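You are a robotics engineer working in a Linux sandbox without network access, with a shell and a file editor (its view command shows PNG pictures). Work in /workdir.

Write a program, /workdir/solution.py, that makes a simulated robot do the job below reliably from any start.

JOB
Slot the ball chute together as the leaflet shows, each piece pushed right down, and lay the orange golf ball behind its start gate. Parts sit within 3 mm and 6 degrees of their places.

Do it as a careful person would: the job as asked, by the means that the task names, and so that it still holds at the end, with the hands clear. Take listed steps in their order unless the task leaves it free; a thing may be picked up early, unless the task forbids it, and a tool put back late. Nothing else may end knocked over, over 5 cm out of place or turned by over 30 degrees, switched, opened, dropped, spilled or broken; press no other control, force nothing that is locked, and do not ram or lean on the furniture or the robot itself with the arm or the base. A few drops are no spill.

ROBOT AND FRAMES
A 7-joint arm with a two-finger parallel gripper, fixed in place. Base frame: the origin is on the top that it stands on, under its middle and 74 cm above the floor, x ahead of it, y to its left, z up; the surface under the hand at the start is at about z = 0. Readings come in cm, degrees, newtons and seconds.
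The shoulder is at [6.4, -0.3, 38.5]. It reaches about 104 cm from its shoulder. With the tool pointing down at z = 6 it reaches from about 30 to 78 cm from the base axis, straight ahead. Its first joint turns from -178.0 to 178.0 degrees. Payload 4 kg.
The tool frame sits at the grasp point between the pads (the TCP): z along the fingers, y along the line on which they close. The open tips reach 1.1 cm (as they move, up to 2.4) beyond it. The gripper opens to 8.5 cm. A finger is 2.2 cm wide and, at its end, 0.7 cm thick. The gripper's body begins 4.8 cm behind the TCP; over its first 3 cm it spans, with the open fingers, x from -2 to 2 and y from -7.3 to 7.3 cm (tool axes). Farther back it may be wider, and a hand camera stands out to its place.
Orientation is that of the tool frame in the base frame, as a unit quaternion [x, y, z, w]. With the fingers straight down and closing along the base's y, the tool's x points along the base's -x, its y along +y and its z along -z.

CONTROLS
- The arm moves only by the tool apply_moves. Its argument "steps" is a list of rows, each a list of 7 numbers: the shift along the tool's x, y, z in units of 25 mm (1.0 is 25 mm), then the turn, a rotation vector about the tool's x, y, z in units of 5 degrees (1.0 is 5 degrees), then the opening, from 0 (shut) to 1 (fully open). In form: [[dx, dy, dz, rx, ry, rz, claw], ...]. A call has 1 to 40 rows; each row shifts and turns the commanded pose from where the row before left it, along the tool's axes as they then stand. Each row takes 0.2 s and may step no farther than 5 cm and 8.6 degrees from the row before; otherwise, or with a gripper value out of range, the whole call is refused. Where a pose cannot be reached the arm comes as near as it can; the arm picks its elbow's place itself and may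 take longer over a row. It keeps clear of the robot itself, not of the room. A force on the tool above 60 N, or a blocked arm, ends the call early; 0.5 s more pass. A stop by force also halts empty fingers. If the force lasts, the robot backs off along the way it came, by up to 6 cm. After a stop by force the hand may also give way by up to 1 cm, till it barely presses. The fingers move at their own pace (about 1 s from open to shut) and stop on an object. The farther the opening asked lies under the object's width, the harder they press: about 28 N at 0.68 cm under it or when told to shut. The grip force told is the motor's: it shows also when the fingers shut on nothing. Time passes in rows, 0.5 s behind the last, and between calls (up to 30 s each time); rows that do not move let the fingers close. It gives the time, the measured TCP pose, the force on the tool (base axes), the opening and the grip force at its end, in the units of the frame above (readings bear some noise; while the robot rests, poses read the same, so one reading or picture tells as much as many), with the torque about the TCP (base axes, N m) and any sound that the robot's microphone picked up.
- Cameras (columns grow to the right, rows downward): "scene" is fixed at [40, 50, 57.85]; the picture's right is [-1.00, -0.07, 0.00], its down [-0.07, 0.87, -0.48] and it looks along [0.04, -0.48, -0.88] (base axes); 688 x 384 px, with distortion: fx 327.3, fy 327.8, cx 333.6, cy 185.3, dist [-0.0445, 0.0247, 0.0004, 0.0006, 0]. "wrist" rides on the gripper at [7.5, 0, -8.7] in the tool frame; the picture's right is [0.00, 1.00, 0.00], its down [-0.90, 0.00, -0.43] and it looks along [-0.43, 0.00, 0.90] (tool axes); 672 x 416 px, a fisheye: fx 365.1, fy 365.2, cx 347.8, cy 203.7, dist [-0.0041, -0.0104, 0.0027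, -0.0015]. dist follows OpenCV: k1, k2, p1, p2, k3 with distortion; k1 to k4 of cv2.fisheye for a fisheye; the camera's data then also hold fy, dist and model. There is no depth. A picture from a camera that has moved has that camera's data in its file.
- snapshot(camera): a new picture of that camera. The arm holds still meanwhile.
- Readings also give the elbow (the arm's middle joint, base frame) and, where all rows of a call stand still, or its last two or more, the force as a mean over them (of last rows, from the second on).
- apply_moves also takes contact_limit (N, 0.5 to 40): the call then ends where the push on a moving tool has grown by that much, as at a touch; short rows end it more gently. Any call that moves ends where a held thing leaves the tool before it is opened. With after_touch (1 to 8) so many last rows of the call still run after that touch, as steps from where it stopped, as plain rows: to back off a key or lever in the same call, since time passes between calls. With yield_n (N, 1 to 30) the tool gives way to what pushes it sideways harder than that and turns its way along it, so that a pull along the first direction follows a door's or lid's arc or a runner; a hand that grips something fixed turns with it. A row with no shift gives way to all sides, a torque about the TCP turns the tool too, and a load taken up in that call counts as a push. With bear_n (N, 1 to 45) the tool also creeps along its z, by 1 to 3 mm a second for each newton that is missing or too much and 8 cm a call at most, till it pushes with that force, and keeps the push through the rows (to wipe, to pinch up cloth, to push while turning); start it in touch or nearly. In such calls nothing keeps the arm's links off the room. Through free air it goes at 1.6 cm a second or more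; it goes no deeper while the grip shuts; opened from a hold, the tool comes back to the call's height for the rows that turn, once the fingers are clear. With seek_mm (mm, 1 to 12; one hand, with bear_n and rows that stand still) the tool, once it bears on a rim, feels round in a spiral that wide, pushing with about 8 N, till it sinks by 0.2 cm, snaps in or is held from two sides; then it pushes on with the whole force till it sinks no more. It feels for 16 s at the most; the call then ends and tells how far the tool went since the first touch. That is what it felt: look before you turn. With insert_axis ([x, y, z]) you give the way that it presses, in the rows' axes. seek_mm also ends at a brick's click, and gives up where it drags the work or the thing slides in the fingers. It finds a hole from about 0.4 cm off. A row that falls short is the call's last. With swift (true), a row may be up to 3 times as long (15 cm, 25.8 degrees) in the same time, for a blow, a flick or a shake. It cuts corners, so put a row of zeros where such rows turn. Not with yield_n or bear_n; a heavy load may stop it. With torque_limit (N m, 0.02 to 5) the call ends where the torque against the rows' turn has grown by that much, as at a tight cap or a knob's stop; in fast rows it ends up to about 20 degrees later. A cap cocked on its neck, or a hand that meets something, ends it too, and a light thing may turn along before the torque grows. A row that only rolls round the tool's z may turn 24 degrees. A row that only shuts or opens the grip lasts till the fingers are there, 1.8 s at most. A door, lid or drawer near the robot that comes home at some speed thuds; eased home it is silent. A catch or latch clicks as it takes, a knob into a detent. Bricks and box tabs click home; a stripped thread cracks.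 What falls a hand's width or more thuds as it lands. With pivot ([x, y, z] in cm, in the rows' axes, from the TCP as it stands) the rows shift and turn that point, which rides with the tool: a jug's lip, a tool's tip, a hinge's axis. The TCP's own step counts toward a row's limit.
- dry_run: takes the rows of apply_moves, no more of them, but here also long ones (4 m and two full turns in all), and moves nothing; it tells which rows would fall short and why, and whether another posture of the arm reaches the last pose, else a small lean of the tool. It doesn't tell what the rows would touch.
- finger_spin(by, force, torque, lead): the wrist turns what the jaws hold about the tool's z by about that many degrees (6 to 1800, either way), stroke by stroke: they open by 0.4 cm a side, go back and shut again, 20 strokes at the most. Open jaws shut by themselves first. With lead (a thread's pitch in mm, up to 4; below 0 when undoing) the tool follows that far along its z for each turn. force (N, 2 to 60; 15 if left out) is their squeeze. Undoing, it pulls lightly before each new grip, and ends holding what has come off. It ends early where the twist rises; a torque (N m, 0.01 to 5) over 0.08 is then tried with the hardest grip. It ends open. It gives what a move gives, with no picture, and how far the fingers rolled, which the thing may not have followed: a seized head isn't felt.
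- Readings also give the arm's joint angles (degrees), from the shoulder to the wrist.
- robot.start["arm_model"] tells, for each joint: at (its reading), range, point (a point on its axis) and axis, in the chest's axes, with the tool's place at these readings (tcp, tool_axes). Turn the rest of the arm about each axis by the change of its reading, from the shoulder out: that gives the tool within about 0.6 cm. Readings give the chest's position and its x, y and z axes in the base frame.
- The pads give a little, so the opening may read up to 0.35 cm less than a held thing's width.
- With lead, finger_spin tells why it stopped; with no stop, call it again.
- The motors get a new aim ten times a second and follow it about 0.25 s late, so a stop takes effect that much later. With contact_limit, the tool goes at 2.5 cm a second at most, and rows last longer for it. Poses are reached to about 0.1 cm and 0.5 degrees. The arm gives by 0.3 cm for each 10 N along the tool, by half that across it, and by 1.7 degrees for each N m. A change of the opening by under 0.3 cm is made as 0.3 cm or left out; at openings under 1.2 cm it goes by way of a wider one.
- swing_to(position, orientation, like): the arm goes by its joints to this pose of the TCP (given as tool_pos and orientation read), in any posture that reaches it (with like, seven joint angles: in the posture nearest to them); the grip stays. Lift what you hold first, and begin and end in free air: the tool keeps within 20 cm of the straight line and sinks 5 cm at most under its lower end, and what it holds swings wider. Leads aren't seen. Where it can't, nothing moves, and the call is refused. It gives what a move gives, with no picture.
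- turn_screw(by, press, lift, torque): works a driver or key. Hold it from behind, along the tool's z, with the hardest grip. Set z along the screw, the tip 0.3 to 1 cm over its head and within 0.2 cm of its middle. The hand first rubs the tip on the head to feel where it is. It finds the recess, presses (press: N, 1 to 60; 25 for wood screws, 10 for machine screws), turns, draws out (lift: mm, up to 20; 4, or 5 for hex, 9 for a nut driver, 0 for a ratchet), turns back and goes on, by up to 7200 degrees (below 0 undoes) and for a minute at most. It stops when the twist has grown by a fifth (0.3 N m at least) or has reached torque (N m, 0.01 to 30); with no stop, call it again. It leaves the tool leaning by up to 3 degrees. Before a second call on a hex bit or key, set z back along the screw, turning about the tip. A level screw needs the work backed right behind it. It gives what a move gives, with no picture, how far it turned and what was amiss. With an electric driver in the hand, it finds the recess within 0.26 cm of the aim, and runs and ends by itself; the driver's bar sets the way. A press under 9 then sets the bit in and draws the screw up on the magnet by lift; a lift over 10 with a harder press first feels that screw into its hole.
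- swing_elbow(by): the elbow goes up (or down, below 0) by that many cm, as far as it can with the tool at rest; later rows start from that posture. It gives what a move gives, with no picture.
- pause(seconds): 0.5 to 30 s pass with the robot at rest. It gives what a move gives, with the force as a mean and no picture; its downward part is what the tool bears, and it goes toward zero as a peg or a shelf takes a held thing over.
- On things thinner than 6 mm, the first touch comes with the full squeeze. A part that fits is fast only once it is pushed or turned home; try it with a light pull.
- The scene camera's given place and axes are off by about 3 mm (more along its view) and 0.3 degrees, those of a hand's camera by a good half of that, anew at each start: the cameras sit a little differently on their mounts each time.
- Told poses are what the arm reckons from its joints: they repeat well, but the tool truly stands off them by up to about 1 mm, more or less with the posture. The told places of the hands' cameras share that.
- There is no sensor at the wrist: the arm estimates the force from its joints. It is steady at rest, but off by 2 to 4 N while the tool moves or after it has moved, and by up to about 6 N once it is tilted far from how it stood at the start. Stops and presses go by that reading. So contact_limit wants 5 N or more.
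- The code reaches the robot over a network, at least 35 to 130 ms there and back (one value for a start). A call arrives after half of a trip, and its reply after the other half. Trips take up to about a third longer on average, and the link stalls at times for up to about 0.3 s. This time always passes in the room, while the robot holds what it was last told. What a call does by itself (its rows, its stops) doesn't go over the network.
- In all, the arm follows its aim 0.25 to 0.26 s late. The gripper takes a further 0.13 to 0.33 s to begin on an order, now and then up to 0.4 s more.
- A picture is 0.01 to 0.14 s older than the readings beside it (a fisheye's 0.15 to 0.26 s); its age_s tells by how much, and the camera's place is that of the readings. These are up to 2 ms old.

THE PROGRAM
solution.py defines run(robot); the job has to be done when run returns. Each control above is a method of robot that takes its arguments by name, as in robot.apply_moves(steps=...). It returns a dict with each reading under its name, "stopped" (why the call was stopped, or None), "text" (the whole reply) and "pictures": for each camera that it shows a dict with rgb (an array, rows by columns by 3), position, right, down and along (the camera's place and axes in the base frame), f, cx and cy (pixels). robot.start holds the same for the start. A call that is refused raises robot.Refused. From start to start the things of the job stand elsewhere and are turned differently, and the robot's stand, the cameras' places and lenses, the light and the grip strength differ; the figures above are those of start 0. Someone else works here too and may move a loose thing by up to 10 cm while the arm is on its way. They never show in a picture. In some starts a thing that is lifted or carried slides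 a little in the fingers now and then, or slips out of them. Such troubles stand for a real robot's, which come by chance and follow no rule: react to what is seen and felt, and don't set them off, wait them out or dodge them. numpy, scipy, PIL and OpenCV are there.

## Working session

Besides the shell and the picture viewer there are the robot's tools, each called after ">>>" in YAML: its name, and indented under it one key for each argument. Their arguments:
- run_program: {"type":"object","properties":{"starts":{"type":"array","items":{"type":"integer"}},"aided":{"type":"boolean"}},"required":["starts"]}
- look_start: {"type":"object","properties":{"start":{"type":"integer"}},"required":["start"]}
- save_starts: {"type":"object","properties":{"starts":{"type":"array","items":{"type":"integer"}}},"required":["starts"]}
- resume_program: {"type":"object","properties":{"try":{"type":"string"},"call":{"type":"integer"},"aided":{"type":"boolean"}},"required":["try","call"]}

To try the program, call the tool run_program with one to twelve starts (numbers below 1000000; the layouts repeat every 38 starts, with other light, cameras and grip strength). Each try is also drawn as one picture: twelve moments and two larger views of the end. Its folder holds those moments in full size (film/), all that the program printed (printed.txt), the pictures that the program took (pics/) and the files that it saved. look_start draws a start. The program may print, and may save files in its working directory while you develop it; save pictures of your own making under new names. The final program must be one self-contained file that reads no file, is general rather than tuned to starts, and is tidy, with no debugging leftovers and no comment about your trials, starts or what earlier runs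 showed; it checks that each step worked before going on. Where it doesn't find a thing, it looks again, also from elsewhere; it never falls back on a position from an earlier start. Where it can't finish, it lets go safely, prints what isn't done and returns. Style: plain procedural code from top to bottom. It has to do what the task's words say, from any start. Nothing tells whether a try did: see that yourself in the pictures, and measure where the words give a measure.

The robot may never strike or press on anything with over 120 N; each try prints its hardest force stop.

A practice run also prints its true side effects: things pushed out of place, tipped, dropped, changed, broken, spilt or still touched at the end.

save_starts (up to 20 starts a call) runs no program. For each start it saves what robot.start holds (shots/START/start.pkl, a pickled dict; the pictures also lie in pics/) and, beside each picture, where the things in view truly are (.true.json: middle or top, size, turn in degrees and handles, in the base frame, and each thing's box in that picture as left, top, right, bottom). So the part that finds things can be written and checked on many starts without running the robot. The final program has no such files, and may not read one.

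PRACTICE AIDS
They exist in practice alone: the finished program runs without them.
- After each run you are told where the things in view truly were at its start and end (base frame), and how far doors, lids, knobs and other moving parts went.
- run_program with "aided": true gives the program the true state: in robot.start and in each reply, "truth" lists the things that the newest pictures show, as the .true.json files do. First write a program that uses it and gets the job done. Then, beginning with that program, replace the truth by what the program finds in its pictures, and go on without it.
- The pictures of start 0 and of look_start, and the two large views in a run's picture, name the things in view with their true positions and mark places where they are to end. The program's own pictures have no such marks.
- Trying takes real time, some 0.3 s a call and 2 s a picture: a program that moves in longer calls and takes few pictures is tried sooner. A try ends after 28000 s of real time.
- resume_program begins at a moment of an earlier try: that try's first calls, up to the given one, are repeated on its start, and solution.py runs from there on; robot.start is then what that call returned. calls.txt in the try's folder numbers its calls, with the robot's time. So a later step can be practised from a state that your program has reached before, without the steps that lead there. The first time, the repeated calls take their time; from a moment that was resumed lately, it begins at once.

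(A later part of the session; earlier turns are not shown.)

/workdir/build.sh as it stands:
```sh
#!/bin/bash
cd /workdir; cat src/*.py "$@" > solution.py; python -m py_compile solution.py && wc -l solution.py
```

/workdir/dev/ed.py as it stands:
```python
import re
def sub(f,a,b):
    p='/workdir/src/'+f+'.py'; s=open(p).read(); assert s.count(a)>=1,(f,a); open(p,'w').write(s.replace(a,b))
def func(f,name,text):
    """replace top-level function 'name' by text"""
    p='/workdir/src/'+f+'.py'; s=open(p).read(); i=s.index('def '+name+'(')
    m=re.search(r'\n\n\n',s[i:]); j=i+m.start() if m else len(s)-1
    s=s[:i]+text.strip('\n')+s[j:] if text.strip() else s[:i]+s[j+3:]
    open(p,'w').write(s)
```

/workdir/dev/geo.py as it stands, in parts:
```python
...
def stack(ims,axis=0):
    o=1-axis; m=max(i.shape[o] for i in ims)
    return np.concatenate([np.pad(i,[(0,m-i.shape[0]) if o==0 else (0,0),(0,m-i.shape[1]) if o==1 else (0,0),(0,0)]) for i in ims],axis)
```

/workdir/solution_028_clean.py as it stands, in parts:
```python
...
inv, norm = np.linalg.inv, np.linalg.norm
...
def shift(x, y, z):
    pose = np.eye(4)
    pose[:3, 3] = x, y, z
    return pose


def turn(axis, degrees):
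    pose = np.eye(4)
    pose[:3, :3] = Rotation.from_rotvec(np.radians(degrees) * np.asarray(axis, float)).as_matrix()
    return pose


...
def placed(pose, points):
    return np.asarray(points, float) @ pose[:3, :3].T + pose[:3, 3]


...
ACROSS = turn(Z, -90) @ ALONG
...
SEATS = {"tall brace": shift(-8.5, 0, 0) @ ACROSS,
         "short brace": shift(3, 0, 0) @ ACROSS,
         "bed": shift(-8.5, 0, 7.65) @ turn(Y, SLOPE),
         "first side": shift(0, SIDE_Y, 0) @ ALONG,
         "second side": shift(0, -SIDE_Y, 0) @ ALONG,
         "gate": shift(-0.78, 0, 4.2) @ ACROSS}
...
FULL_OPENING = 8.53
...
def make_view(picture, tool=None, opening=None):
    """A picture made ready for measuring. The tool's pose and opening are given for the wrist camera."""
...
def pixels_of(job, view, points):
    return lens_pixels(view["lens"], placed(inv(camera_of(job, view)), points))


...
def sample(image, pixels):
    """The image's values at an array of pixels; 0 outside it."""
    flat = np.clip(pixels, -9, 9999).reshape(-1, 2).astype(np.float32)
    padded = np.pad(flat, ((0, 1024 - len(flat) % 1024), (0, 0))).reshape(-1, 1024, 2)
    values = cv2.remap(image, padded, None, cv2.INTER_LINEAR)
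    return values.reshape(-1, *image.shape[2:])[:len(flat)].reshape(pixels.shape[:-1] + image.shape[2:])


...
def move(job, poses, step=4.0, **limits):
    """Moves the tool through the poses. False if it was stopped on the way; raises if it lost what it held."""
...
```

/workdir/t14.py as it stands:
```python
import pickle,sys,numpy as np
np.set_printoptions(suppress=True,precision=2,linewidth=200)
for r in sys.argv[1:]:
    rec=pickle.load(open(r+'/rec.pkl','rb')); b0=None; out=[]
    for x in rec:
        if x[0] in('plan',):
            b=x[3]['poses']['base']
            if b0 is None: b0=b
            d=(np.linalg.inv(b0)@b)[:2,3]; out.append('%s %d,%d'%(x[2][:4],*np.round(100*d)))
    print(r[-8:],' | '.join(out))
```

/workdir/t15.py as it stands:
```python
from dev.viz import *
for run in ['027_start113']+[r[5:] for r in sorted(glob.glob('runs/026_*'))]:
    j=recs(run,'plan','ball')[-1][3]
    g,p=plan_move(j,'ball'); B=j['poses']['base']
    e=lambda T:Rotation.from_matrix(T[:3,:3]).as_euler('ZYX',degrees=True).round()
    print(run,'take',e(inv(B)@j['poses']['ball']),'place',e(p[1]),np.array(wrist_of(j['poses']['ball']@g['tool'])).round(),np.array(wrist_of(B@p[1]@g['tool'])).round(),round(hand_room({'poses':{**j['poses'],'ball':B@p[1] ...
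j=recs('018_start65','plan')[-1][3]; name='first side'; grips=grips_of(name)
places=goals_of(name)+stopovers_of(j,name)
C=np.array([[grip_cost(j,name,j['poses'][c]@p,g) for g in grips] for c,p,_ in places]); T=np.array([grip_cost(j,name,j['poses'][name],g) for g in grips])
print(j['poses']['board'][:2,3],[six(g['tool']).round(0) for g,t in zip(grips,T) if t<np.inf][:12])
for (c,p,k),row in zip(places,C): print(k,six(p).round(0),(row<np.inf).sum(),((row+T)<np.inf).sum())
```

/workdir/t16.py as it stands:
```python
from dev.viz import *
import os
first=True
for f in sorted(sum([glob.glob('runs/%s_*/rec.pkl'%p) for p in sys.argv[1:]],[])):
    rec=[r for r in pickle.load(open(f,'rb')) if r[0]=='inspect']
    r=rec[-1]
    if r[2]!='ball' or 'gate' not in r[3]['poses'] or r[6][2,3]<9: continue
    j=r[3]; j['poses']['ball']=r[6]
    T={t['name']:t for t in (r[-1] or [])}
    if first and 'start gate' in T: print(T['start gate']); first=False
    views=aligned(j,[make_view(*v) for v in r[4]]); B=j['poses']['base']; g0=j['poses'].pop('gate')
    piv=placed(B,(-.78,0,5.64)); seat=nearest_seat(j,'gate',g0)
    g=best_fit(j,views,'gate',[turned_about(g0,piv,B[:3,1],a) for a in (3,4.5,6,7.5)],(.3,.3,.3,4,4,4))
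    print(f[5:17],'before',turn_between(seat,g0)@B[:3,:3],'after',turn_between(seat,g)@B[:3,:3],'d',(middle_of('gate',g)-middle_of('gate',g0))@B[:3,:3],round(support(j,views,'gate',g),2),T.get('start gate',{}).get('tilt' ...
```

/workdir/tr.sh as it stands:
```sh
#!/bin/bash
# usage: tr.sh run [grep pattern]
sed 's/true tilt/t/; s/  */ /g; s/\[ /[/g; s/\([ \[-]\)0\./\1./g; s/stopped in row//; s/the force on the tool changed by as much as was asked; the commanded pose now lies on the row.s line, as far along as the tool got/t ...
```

```bash
cd /workdir && ls runs/029_start109/pics | grep -c wrist.png; ls runs/029_start109/pics | grep wrist.png | tr '\n' ' ' | sed 's/_wrist.png//g'; cat > t17.py <<'E'
from dev.viz import *
import base64
exec(open('dev/state.py').read()); job=pickle.loads(base64.b64decode(_STATE)); B=job['poses']['base']
def load(f):
    p=json.load(open(f[:-4]+'.json')); p['rgb']=cv2.imread(f)[...,::-1]; return make_view(p,np.eye(4),FULL_OPENING)
def rect(v,y,x0=-3,x1=1.5,z0=3.5,z1=10.5,res=.015):
    x,z=np.meshgrid(np.arange(x0,x1,res),np.arange(z1,z0,-res))
    return sample(v['image'],pixels_of(job,v,placed(B,np.stack([x,y+0*x,z],-1))))
if __name__=='__main__':
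    F=sorted(glob.glob('runs/%s/pics/*_wrist.png'%sys.argv[1])); V=[load(F[int(i)]) for i in sys.argv[2:]]
    cv2.imwrite('/tmp/m.png',np.clip(np.hstack([rect(v,-4.6,res=.02) for v in V])*1.5,0,255)[...,::-1])
E
python t17.py 029_start109 1 2 3 -4 -3 -2
```

```text
20
418 423 427 431 432 445 448 452 463 467 471 472 491 495 499 500 506 510 514 515 [ WARN:0@0.529] global loadsave.cpp:1063 imwrite_ Unsupported depth image for selected encoder is fallbacked to CV_8U.
```

View /tmp/m.png

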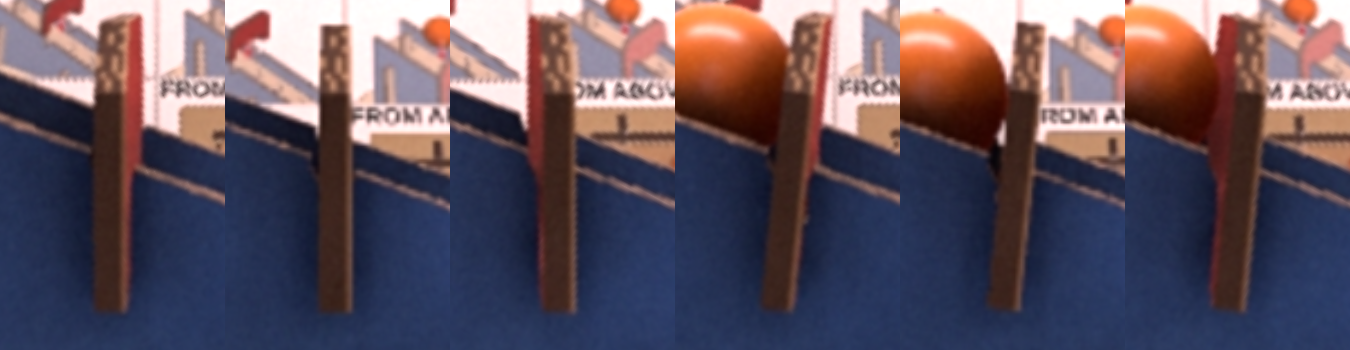

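```bash
cd /workdir && cat > t18.py <<'E'
from t17 import *
from scipy.optimize import minimize_scalar
def lean(v):
    u,s=np.meshgrid(np.arange(-.05,.6,.015),np.arange(-1.3,2.7,.02))
    def sharp(a):
        a=np.radians(a); x=-.8+u*np.cos(a)+s*np.sin(a); z=5.64+s*np.cos(a)-u*np.sin(a)
        im=sample(v['image'],pixels_of(job,v,placed(B,np.stack([x,-4.7+0*x,z],-1))))
        c=(im[...,0]-im[...,2])/(im.sum(-1)+40); g=np.gradient(cv2.GaussianBlur(c,(0,0),1.5),axis=1); g=np.minimum(g,0); g/=norm(g,axis=1,keepdims=True)
        return -(g.mean(0)**2).sum()
    A=np.arange(-2,8,.1); S=np.array([sharp(a) for a in A]); k=S.argmin(); m=abs(A-A[k])<.65; p=np.polyfit(A[m],S[m],2); return -p[1]/2/p[0]
for run in sys.argv[1:]:
    V=[load(f) for f in sorted(glob.glob('runs/%s/pics/*_wrist.png'%run))]
    E=[placed(inv(B),v['camera'][:3,3]) for v in V]
    L=[lean(v) for v,e in zip(V,E) if e[1]<-12 and abs(e[0])<5.5 and e[2]<20]
    print(run); print(np.reshape(L[-(len(L)//4)*4:],(-1,4)))
E
python t18.py 029_start109
```

```text
029_start109
[[  nan -0.51 -0.66 -0.64]
 [ 8.07  4.94  4.99  4.97]
 [  nan  5.03  5.31  5.25]
 [ 8.63  5.16  5.33  5.32]]/workdir/t18.py:8: RuntimeWarning: invalid value encountered in divide
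  c=(im[...,0]-im[...,2])/(im.sum(-1)+40); g=np.gradient(cv2.GaussianBlur(c,(0,0),1.5),axis=1); g=np.minimum(g,0); g/=norm(g,axis=1,keepdims=True)
```

```bash
cd /workdir && python - <<'E'
import sys; sys.path.insert(0,'dev')
from ed import sub
sub('a_geometry','''         "gate": shift(-0.78, 0, 4.2) @ ACROSS}
BALL_SEAT = shift(-3.2, 0, 8.31)
STEPS = [*SEATS, "ball"]
''','''         "gate": shift(-0.78, 0, 4.2) @ turn(Z, GATE_SKEW) @ ACROSS}
BALL_SEAT = shift(-3.2, 0, 8.31)
STEPS = [*SEATS, "ball"]
''')
sub('a_geometry','''# Where the leaflet puts the pieces''','''# The ball tips the gate as far as the play in its slots allows. To take up some of that play, the sides are
# drawn lengthwise in opposite ways as they go home, and the gate is turned to match.
SNUG = {"first side": -0.15, "second side": 0.15}
GATE_SKEW = 1.7

# Where the leaflet puts the pieces''')
sub('f_job','''    if move(job, tools, 0.25, contact_limit=14) and slotted:
''','''    if kind == "seat" and name in SNUG:
        tools[-1] = shift(*SNUG[name] * goal[:3, 0]) @ tools[-1]
    if move(job, tools, 0.25, contact_limit=14) and slotted:
''')
sub('e_plan','shift(-0.35, 0, 0.85) @ BALL_SEAT','shift(-0.15, 0, 0.78) @ BALL_SEAT')
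E
python t15.py | head -13 | sed 's/\.00//g; s/  */ /g' | cut -d' ' -f1,6-20 | head -5; ./build.sh dev/trace.py
```

```text
027_start113 place [ 0 20 0] [ 62 69 -50] [65 80 11] 0.47
026_start100 place [ 0 20 0] [ 66 58 -22] [61 73 9] 0.41
026_start101 place [ 0 20 0] [ 62 31 -35] [67 83 13] 0.35
026_start102 place [ 0 20 0] [ 62 31 -35] [67 83 13] 0.41
026_start103 place [ 0 20 0] [65 54 22] [59 70 8] 0.41
1497 solution.pyTraceback (most recent call last):
  File "/workdir/t15.py", line 4, in <module>
    g,p=plan_move(j,'ball'); B=j['poses']['base']
        ~~~~~~~~~^^^^^^^^^^
  File "<string>", line 1044, in plan_move
LookupError: the hand can't get hold of the ball where it lies
```

>>> run_program:
  starts: [135,136,137,138,139,140]
  aided: true

```text
start 135: the program ran to its end; ended at 504 s after 436 calls; force stops 0; side effects: none; picture: runs/030_start135/film.png
truly, at the start (base frame, cm): tall brace middle [35.0, 47.0, 6.8], turned -180.0 degrees; short brace middle [35.0, 53.0, 3.2], turned -180.0 degrees; chute bed middle [26.0, 77.5, 2.3], turned 0.0 degrees; chute side middle [26.0, 32.5, 6.3], turned 0.0 degrees; chute side middle [26.0, 37.5, 6.3], turned 0.0 degrees; start gate middle [35.0, 59.0, 3.9], turned -180.0 degrees; orange golf ball middle [35.0, 65.0, 4.0], turned 90.0 degrees; ball chute leaflet middle [-4.6, 58.6, 13.3], turned 84.0 degrees; chute base middle [20.5, 56.0, 1.5], turned 90.0 degrees
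truly, at the end (base frame, cm): tall brace middle [20.5, 47.5, 7.0], turned -179.0 degrees; short brace middle [20.5, 59.1, 3.3], turned -179.0 degrees; chute bed middle [20.4, 56.5, 6.8], turned 91.0 degrees; chute side middle [23.3, 56.4, 7.7], turned 90.0 degrees; chute side middle [17.6, 56.3, 7.7], turned 90.0 degrees; start gate middle [20.5, 55.4, 9.5], turned -179.0 degrees; orange golf ball middle [20.6, 53.0, 10.6], turned 140.0 degrees; chute work board middle [26.0, 56.0, 1.3], turned 90.0 degrees; chute base middle [20.5, 56.0, 1.5], turned 90.0 degrees; ball chute leaflet middle [-4.6, 58.6, 13.3], turned 84.0 degrees; green long-sleeved shirt middle [26.9, 14.9, 2.6], its own corners (two of the hem, then the upper outer ends) [[31.5, 15.5, 0.3], [32.0, 11.1, 0.1], [24.4, 8.8, 1.6], [19.0, 18.5, 0.4]], the middle of its top edge [23.6, 5.1, 0.2], 17% lying open
The chute is slotted together and the ball lies behind its gate.

start 136: the program ran to its end; ended at 509 s after 416 calls; force stops 0; side effects: none; picture: runs/030_start136/film.png
truly, at the start (base frame, cm): tall brace middle [40.0, 37.0, 6.8], turned -180.0 degrees; short brace middle [40.0, 43.0, 3.2], turned 180.0 degrees; chute bed middle [31.0, 67.5, 2.3], turned 0.0 degrees; chute side middle [31.0, 22.5, 6.3], turned 0.0 degrees; chute side middle [31.0, 27.5, 6.3], turned 0.0 degrees; start gate middle [40.0, 49.0, 3.9], turned 180.0 degrees; orange golf ball middle [40.0, 55.0, 4.0], turned 90.0 degrees; chute work board middle [31.0, 46.0, 1.3], turned 90.0 degrees; chute base middle [25.5, 46.0, 1.5], turned 90.0 degrees; green long-sleeved shirt middle [31.9, 4.9, 2.6], its own corners (two of the hem, then the upper outer ends) [[36.5, 5.5, 0.3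], [37.0, 1.1, 0.1], [29.4, -1.2, 1.6], [24.0, 8.5, 0.4]], the middle of its top edge [28.6, -4.9, 0.2], 17% lying open
truly, at the end (base frame, cm): tall brace middle [25.6, 37.4, 7.0], turned -179.0 degrees; short brace middle [25.5, 48.9, 3.4], turned -179.0 degrees; chute bed middle [25.6, 46.4, 6.8], turned 90.0 degrees; chute side middle [28.4, 46.3, 7.7], turned 90.0 degrees; chute side middle [22.7, 46.2, 7.7], turned 90.0 degrees; start gate middle [25.6, 45.3, 9.5], turned -179.0 degrees; orange golf ball middle [25.5, 42.9, 10.6], turned 138.0 degrees; chute work board middle [31.0, 46.0, 1.3], turned 90.0 degrees; chute base middle [25.5, 46.0, 1.5], turned 90.0 degrees; ball chute leaflet middle [4.2, 50.4, 13.3], turned 91.0 degrees; green long-sleeved shirt middle [31.9, 4.9, 2.6], its own corners (two of the hem, then the upper outer ends) [[36.5, 5.5, 0.3], [37.0, 1.1, 0.1], [29.4, -1.2, 1.6], [24.0, 8.5, 0.4]], the middle of its top edge [28.6, -4.9, 0.2], 17% lying open
The chute is slotted together and the ball lies behind its gate.

start 137: the program ran to its end; ended at 493 s after 393 calls; force stops 0; side effects: none; picture: runs/030_start137/film.png
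truly, at the start (base frame, cm): tall brace middle [35.0, 42.0, 6.8], turned -180.0 degrees; short brace middle [35.0, 48.0, 3.2], turned 180.0 degrees; chute bed middle [26.0, 72.5, 2.3], turned 0.0 degrees; chute side middle [26.0, 27.5, 6.3], turned 0.0 degrees; chute side middle [26.0, 32.5, 6.3], turned 0.0 degrees; start gate middle [35.0, 54.0, 3.9], turned 180.0 degrees; orange golf ball middle [35.0, 60.0, 4.0], turned 90.0 degrees; ball chute leaflet middle [-3.4, 50.5, 13.3], turned 90.0 degrees; chute base middle [20.5, 51.0, 1.5], turned 90.0 degrees; chute work board middle [26.0, 51.0, 1.3], turned 90.0 degrees
truly, at the end (base frame, cm): tall brace middle [20.5, 42.4, 7.0], turned -179.0 degrees; short brace middle [20.5, 53.9, 3.3], turned -179.0 degrees; chute bed middle [20.5, 51.4, 6.8], turned 90.0 degrees; chute side middle [23.3, 51.2, 7.7], turned 91.0 degrees; chute side middle [17.7, 51.2, 7.7], turned 90.0 degrees; start gate middle [20.4, 50.3, 9.5], turned -179.0 degrees; orange golf ball middle [20.5, 47.9, 10.6], turned 140.0 degrees; chute work board middle [26.0, 51.0, 1.3], turned 90.0 degrees; chute base middle [20.5, 50.9, 1.5], turned 90.0 degrees; ball chute leaflet middle [-3.4, 50.5, 13.3], turned 90.0 degrees; green long-sleeved shirt middle [26.9, 9.9, 2.6], its own corners (two of the hem, then the upper outer ends) [[31.5, 10.5, 0.3], [32.0, 6.1, 0.1], [24.4, 3.8, 1.6], [19.0, 13.5, 0.4]], the middle of its top edge [23.6, 0.1, 0.2], 17% lying open
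The chute is slotted together and the ball lies behind its gate.

start 138: the program ran to its end; ended at 482 s after 427 calls; force stops 0; side effects: none; picture: runs/030_start138/film.png
truly, at the start (base frame, cm): tall brace middle [54.4, 12.0, 6.8], turned 135.0 degrees; short brace middle [58.7, 16.3, 3.2], turned 135.0 degrees; chute bed middle [69.7, 39.9, 2.3], turned -45.0 degrees; chute side middle [37.8, 8.1, 6.3], turned -45.0 degrees; chute side middle [41.4, 11.7, 6.3], turned -45.0 degrees; start gate middle [62.9, 20.5, 3.9], turned 135.0 degrees; orange golf ball middle [67.2, 24.7, 4.0], turned 45.0 degrees; ball chute leaflet middle [32.1, 43.0, 13.3], turned 52.0 degrees; chute base middle [50.6, 28.6, 1.5], turned 45.0 degrees; chute work board middle [54.5, 24.7, 1.3], turned 45.0 degrees
truly, at the end (base frame, cm): tall brace middle [44.5, 22.6, 7.0], turned 136.0 degrees; short brace middle [52.6, 30.7, 3.3], turned 136.0 degrees; chute bed middle [50.8, 29.0, 6.8], turned 46.0 degrees; chute side middle [52.7, 26.8, 7.7], turned 45.0 degrees; chute side middle [48.6, 30.8, 7.7], turned 45.0 degrees; start gate middle [50.0, 28.1, 9.5], turned 136.0 degrees; orange golf ball middle [48.3, 26.5, 10.6], turned 93.0 degrees; chute work board middle [54.5, 24.7, 1.3], turned 45.0 degrees; chute base middle [50.5, 28.6, 1.5], turned 45.0 degrees; ball chute leaflet middle [32.1, 43.0, 13.3], turned 52.0 degrees; green long-sleeved shirt middle [26.0, -5.0, 2.6], its own corners (two of the hem, then the upper outer ends) [[29.7, -7.8, 0.3], [26.9, -11.3, 0.1], [19.9, -7.5, 1.6], [23.0, 3.2, 0.4]], the middle of its top edge [16.7, -9.5, 0.2], 17% lying open
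The chute is slotted together and the ball lies behind its gate.

start 139: the program ran to its end; ended at 498 s after 421 calls; force stops 0; side effects: none; picture: runs/030_start139/film.png
truly, at the start (base frame, cm): tall brace middle [61.5, 12.0, 6.8], turned 135.0 degrees; short brace middle [65.8, 16.2, 3.2], turned 135.0 degrees; chute bed middle [76.7, 39.9, 2.3], turned -45.0 degrees; chute side middle [44.9, 8.1, 6.3], turned -45.0 degrees; chute side middle [48.4, 11.7, 6.3], turned -45.0 degrees; start gate middle [70.0, 20.5, 3.9], turned 135.0 degrees; orange golf ball middle [74.3, 24.7, 4.0], turned 45.0 degrees; green long-sleeved shirt middle [33.1, -5.0, 2.6], its own corners (two of the hem, then the upper outer ends) [[36.8, -7.8, 0.3], [34.0, -11.3, 0.1], [27.0, -7.5, 1.6], [30.1, 3.2, 0.4]], the middle of its top edge [23.8, -9.5, 0.2], 17% lying open; chute work board middle [61.5, 24.7, 1.3], turned 45.0 degrees
truly, at the end (base frame, cm): tall brace middle [51.6, 22.5, 7.0], turned 136.0 degrees; short brace middle [59.7, 30.7, 3.3], turned 136.0 degrees; chute bed middle [58.0, 28.9, 6.8], turned 45.0 degrees; chute side middle [59.9, 26.8, 7.7], turned 45.0 degrees; chute side middle [55.8, 30.8, 7.7], turned 45.0 degrees; start gate middle [57.1, 28.1, 9.5], turned 136.0 degrees; orange golf ball middle [55.5, 26.4, 10.6], turned 104.0 degrees; chute work board middle [61.5, 24.7, 1.3], turned 45.0 degrees; chute base middle [57.6, 28.6, 1.5], turned 45.0 degrees; ball chute leaflet middle [44.3, 48.4, 13.3], turned 37.0 degrees; green long-sleeved shirt middle [33.1, -5.0, 2.6], its own corners (two of the hem, then the upper outer ends) [[36.8, -7.8, 0.3], [34.0, -11.3, 0.1], [27.0, -7.5, 1.6], [30.1, 3.2,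 0.4]], the middle of its top edge [23.8, -9.5, 0.2], 17% lying open
The chute is slotted together and the ball lies behind its gate.

start 140: the program ran to its end; ended at 515 s after 453 calls; force stops 0; side effects: none; picture: runs/030_start140/film.png
truly, at the start (base frame, cm): tall brace middle [61.5, 12.0, 6.8], turned 135.0 degrees; short brace middle [65.8, 16.2, 3.2], turned 135.0 degrees; chute bed middle [76.7, 39.9, 2.3], turned -45.0 degrees; chute side middle [44.9, 8.1, 6.3], turned -45.0 degrees; chute side middle [48.4, 11.7, 6.3], turned -45.0 degrees; start gate middle [70.0, 20.5, 3.9], turned 135.0 degrees; orange golf ball middle [74.3, 24.7, 4.0], turned 45.0 degrees; ball chute leaflet middle [43.4, 47.7, 13.3], turned 43.0 degrees; chute base middle [57.6, 28.6, 1.5], turned 45.0 degrees
truly, at the end (base frame, cm): tall brace middle [51.7, 22.5, 7.0], turned 136.0 degrees; short brace middle [59.8, 30.7, 3.4], turned 136.0 degrees; chute bed middle [58.0, 28.9, 6.8], turned 46.0 degrees; chute side middle [59.9, 26.8, 7.7], turned 45.0 degrees; chute side middle [55.8, 30.8, 7.7], turned 45.0 degrees; start gate middle [57.1, 28.1, 9.5], turned 136.0 degrees; orange golf ball middle [55.5, 26.4, 10.6], turned 102.0 degrees; chute work board middle [61.5, 24.7, 1.3], turned 45.0 degrees; chute base middle [57.7, 28.6, 1.5], turned 45.0 degrees; ball chute leaflet middle [43.4, 47.7, 13.3], turned 43.0 degrees; green long-sleeved shirt middle [33.1, -5.0, 2.6], its own corners (two of the hem, then the upper outer ends) [[36.8, -7.8, 0.3], [34.0, -11.3, 0.1], [27.0, -7.5, 1.6], [30.1, 3.2, 0.4]], the middle of its top edge [23.8, -9.5, 0.2], 17% lying open
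bed: it slipped out of the fingers
The chute is slotted together and the ball lies behind its gate.
```

```bash
cd /workdir && sed -i 's/first=True/first=False/' t16.py; python t16.py 030 | sed 's/  */ /g'; for r in runs/030_*; do r=$(basename $r); echo == $r; ./tr.sh $r 'BLOCK|LETGO|STOP|DRY|HEARD|FORCE|SWING|False' 130; ./tr.sh $r 'inspect .* side.*SEAT' 170 | sed 's/True.*SEAT//'; done; python t14.py runs/030_*
```

```text
030_start135 before [-0.15 -0.28 -0.72] after [ 0.28 5.03 -1.00] d [0.12 0.04 0.03] 0.94 5
030_start136 before [-0.16 -0.26 -0.27] after [-0.16 5.34 -1.00] d [0.12 0.02 0.03] 0.9 5
030_start137 before [-0.26 -0.28 -0.52] after [-0.15 5.41 -1.01] d [0.11 0.03 0.00] 0.9 6
030_start138 before [ 0.02 -0.62 -0.55] after [ 0.07 5.13 -0.85] d [0.12 0.03 0.03] 0.94 5
030_start139 before [-0.20 -0.34 -0.08] after [ 0.16 5.44 -0.77] d [0.14 0.00 0.03] 0.89 6
030_start140 before [ 0.05 -0.32 0.33] after [-0.01 5.02 -0.98] d [0.09 0.00 0.00] 0.93 6
== 030_start135
264 311 inspect first side  [-.11 -.09 -.03] [-.79 -.11 .16] ERR [-.07 -.11 -.06] t 0 yaw 90.0
319 380 inspect second side  [.05 -.01 -.02] [.12 -.11 -.19] ERR [-.09 -.16 -.05] t 0 yaw 90.0
== 030_start136
249 312 inspect first side  [-.11 -.01 -.06] [-.37 -.16 -.01] ERR [.01 -.04 -.11] t 0 yaw 90.0
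311 388 inspect second side  [-.00 .03 -.06] [-.03 -.09 .01] ERR [.03 -.04 -.12] t 0 yaw 90.0
== 030_start137
239 304 inspect first side  [-.09 -.05 -.06] [-.53 -.11 .21] ERR [-.04 -.00 -.17] t 0 yaw 90.0
290 373 inspect second side  [.06 .04 -.04] [-.00 -.08 .52] ERR [-.08 .05 -.15] t 0 yaw 91.0
== 030_start138
251 291 inspect first side  [-.11 -.05 -.05] [-.21 -.13 .16] ERR [-.07 -.05 -.13] t 0 yaw 45.0
313 363 inspect second side  [.06 .07 -.02] [.24 -.01 .05] ERR [-.10 -.09 -.11] t 0 yaw 45.0
== 030_start139
254 305 inspect first side  [-.10 -.01 -.05] [-.35 -.19 .16] ERR [-.03 -.04 -.08] t 0 yaw 45.0
313 378 inspect second side  [.05 .03 -.05] [-.17 -.08 .28] ERR [-.06 -.01 -.08] t 0 yaw 45.0
== 030_start140
173 204 STOP  1: the held thing left the tool; the commanded pose is now the measured one [.4, .6, .7] [9.5, 49.6, -4.7, 93.3, -42
173 205 LETGO RuntimeError: it slipped out of the fingers
198 233 SWING [13.3, 8.2, .3, 119.3, -31.4, 30.1, 56.4] [-15.2, 10.5, -32.4, 118.5, -18.4, 27.4, 44.1]
241 282 STOP  7: touch [.2, 1.4, .3] [28.1, 55.3, -7.8, 68.4, 9.1, 67.1, 7.6]
243 285 BLOCKED first side [.00 .00 -.00] miss [-.06 -.01 3.56] [.6, 1.2, .7]
276 323 inspect first side  [-.11 -.07 -.06] [-.39 -.06 .02] ERR [.03 -.02 -.13] t 0 yaw 45.0
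340 396 inspect second side  [.05 .00 -.04] [-.12 -.18 -.11] ERR [.05 -.03 -.11] t 0 yaw 45.0
start135 tall 0,0 | shor -2,2 | bed -1,-2 | firs 0,0 | seco -1,2 | gate 0,-2 | ball 1,-2
start136 tall 0,0 | shor -3,-1 | bed -2,-5 | firs -1,-4 | seco -5,0 | gate -7,-3 | ball -5,-8
start137 tall 0,0 | shor -1,5 | bed 2,0 | firs 0,2 | seco -8,4 | gate -10,0 | ball -8,-1
start138 tall 0,0 | shor 0,3 | bed 1,1 | firs 1,-1 | seco -7,4 | gate -8,0 | ball -6,1
start139 tall 0,0 | shor -1,6 | bed -1,-1 | firs -1,1 | seco 1,3 | gate 2,-1 | ball -3,1
start140 tall 0,0 | shor -1,5 | bed -1,2 | firs 1,-1 | seco -1,3 | gate -3,-1 | ball -2,2
```

```bash
cd /workdir && ls && cat build.sh && wc -l src/*.py && grep -n "BALL_SEAT\|SNUG\|GATE_SKEW" src/*.py
```

```text
__pycache__
build.sh
dev
pics
runs
shots
solution.py
solution_028_clean.py
src
src_024
src_028
start0
t1.py
t10.py
t11.py
t12.py
t13.py
t14.py
t15.py
t16.py
t17.py
t18.py
t2.py
t3.py
t4.py
t5.py
t6.py
t7.py
t8.py
t9.py
tr.sh
#!/bin/bash
cd /workdir; cat src/*.py "$@" > solution.py; python -m py_compile solution.py && wc -l solution.py
  260 src/a_geometry.py
  215 src/b_vision.py
  238 src/c_search.py
  188 src/d_motion.py
  147 src/e_plan.py
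  363 src/f_job.py
 1411 total
src/a_geometry.py:198:SNUG = {"first side": -0.15, "second side": 0.15}
src/a_geometry.py:199:GATE_SKEW = 1.7
src/a_geometry.py:207:         "gate": shift(-0.78, 0, 4.2) @ turn(Z, GATE_SKEW) @ ACROSS}
src/a_geometry.py:208:BALL_SEAT = shift(-3.2, 0, 8.31)
src/e_plan.py:53:    seat = shift(-0.15, 0, 0.78) @ BALL_SEAT if name == "ball" else SEATS[name]
src/f_job.py:117:        return bool((abs((inv(job["poses"]["base"]) @ pose - BALL_SEAT)[:3, 3]) < (0.6, 0.6, 0.4)).all())
src/f_job.py:260:    if kind == "seat" and name in SNUG:
src/f_job.py:261:        tools[-1] = shift(*SNUG[name] * goal[:3, 0]) @ tools[-1]
```

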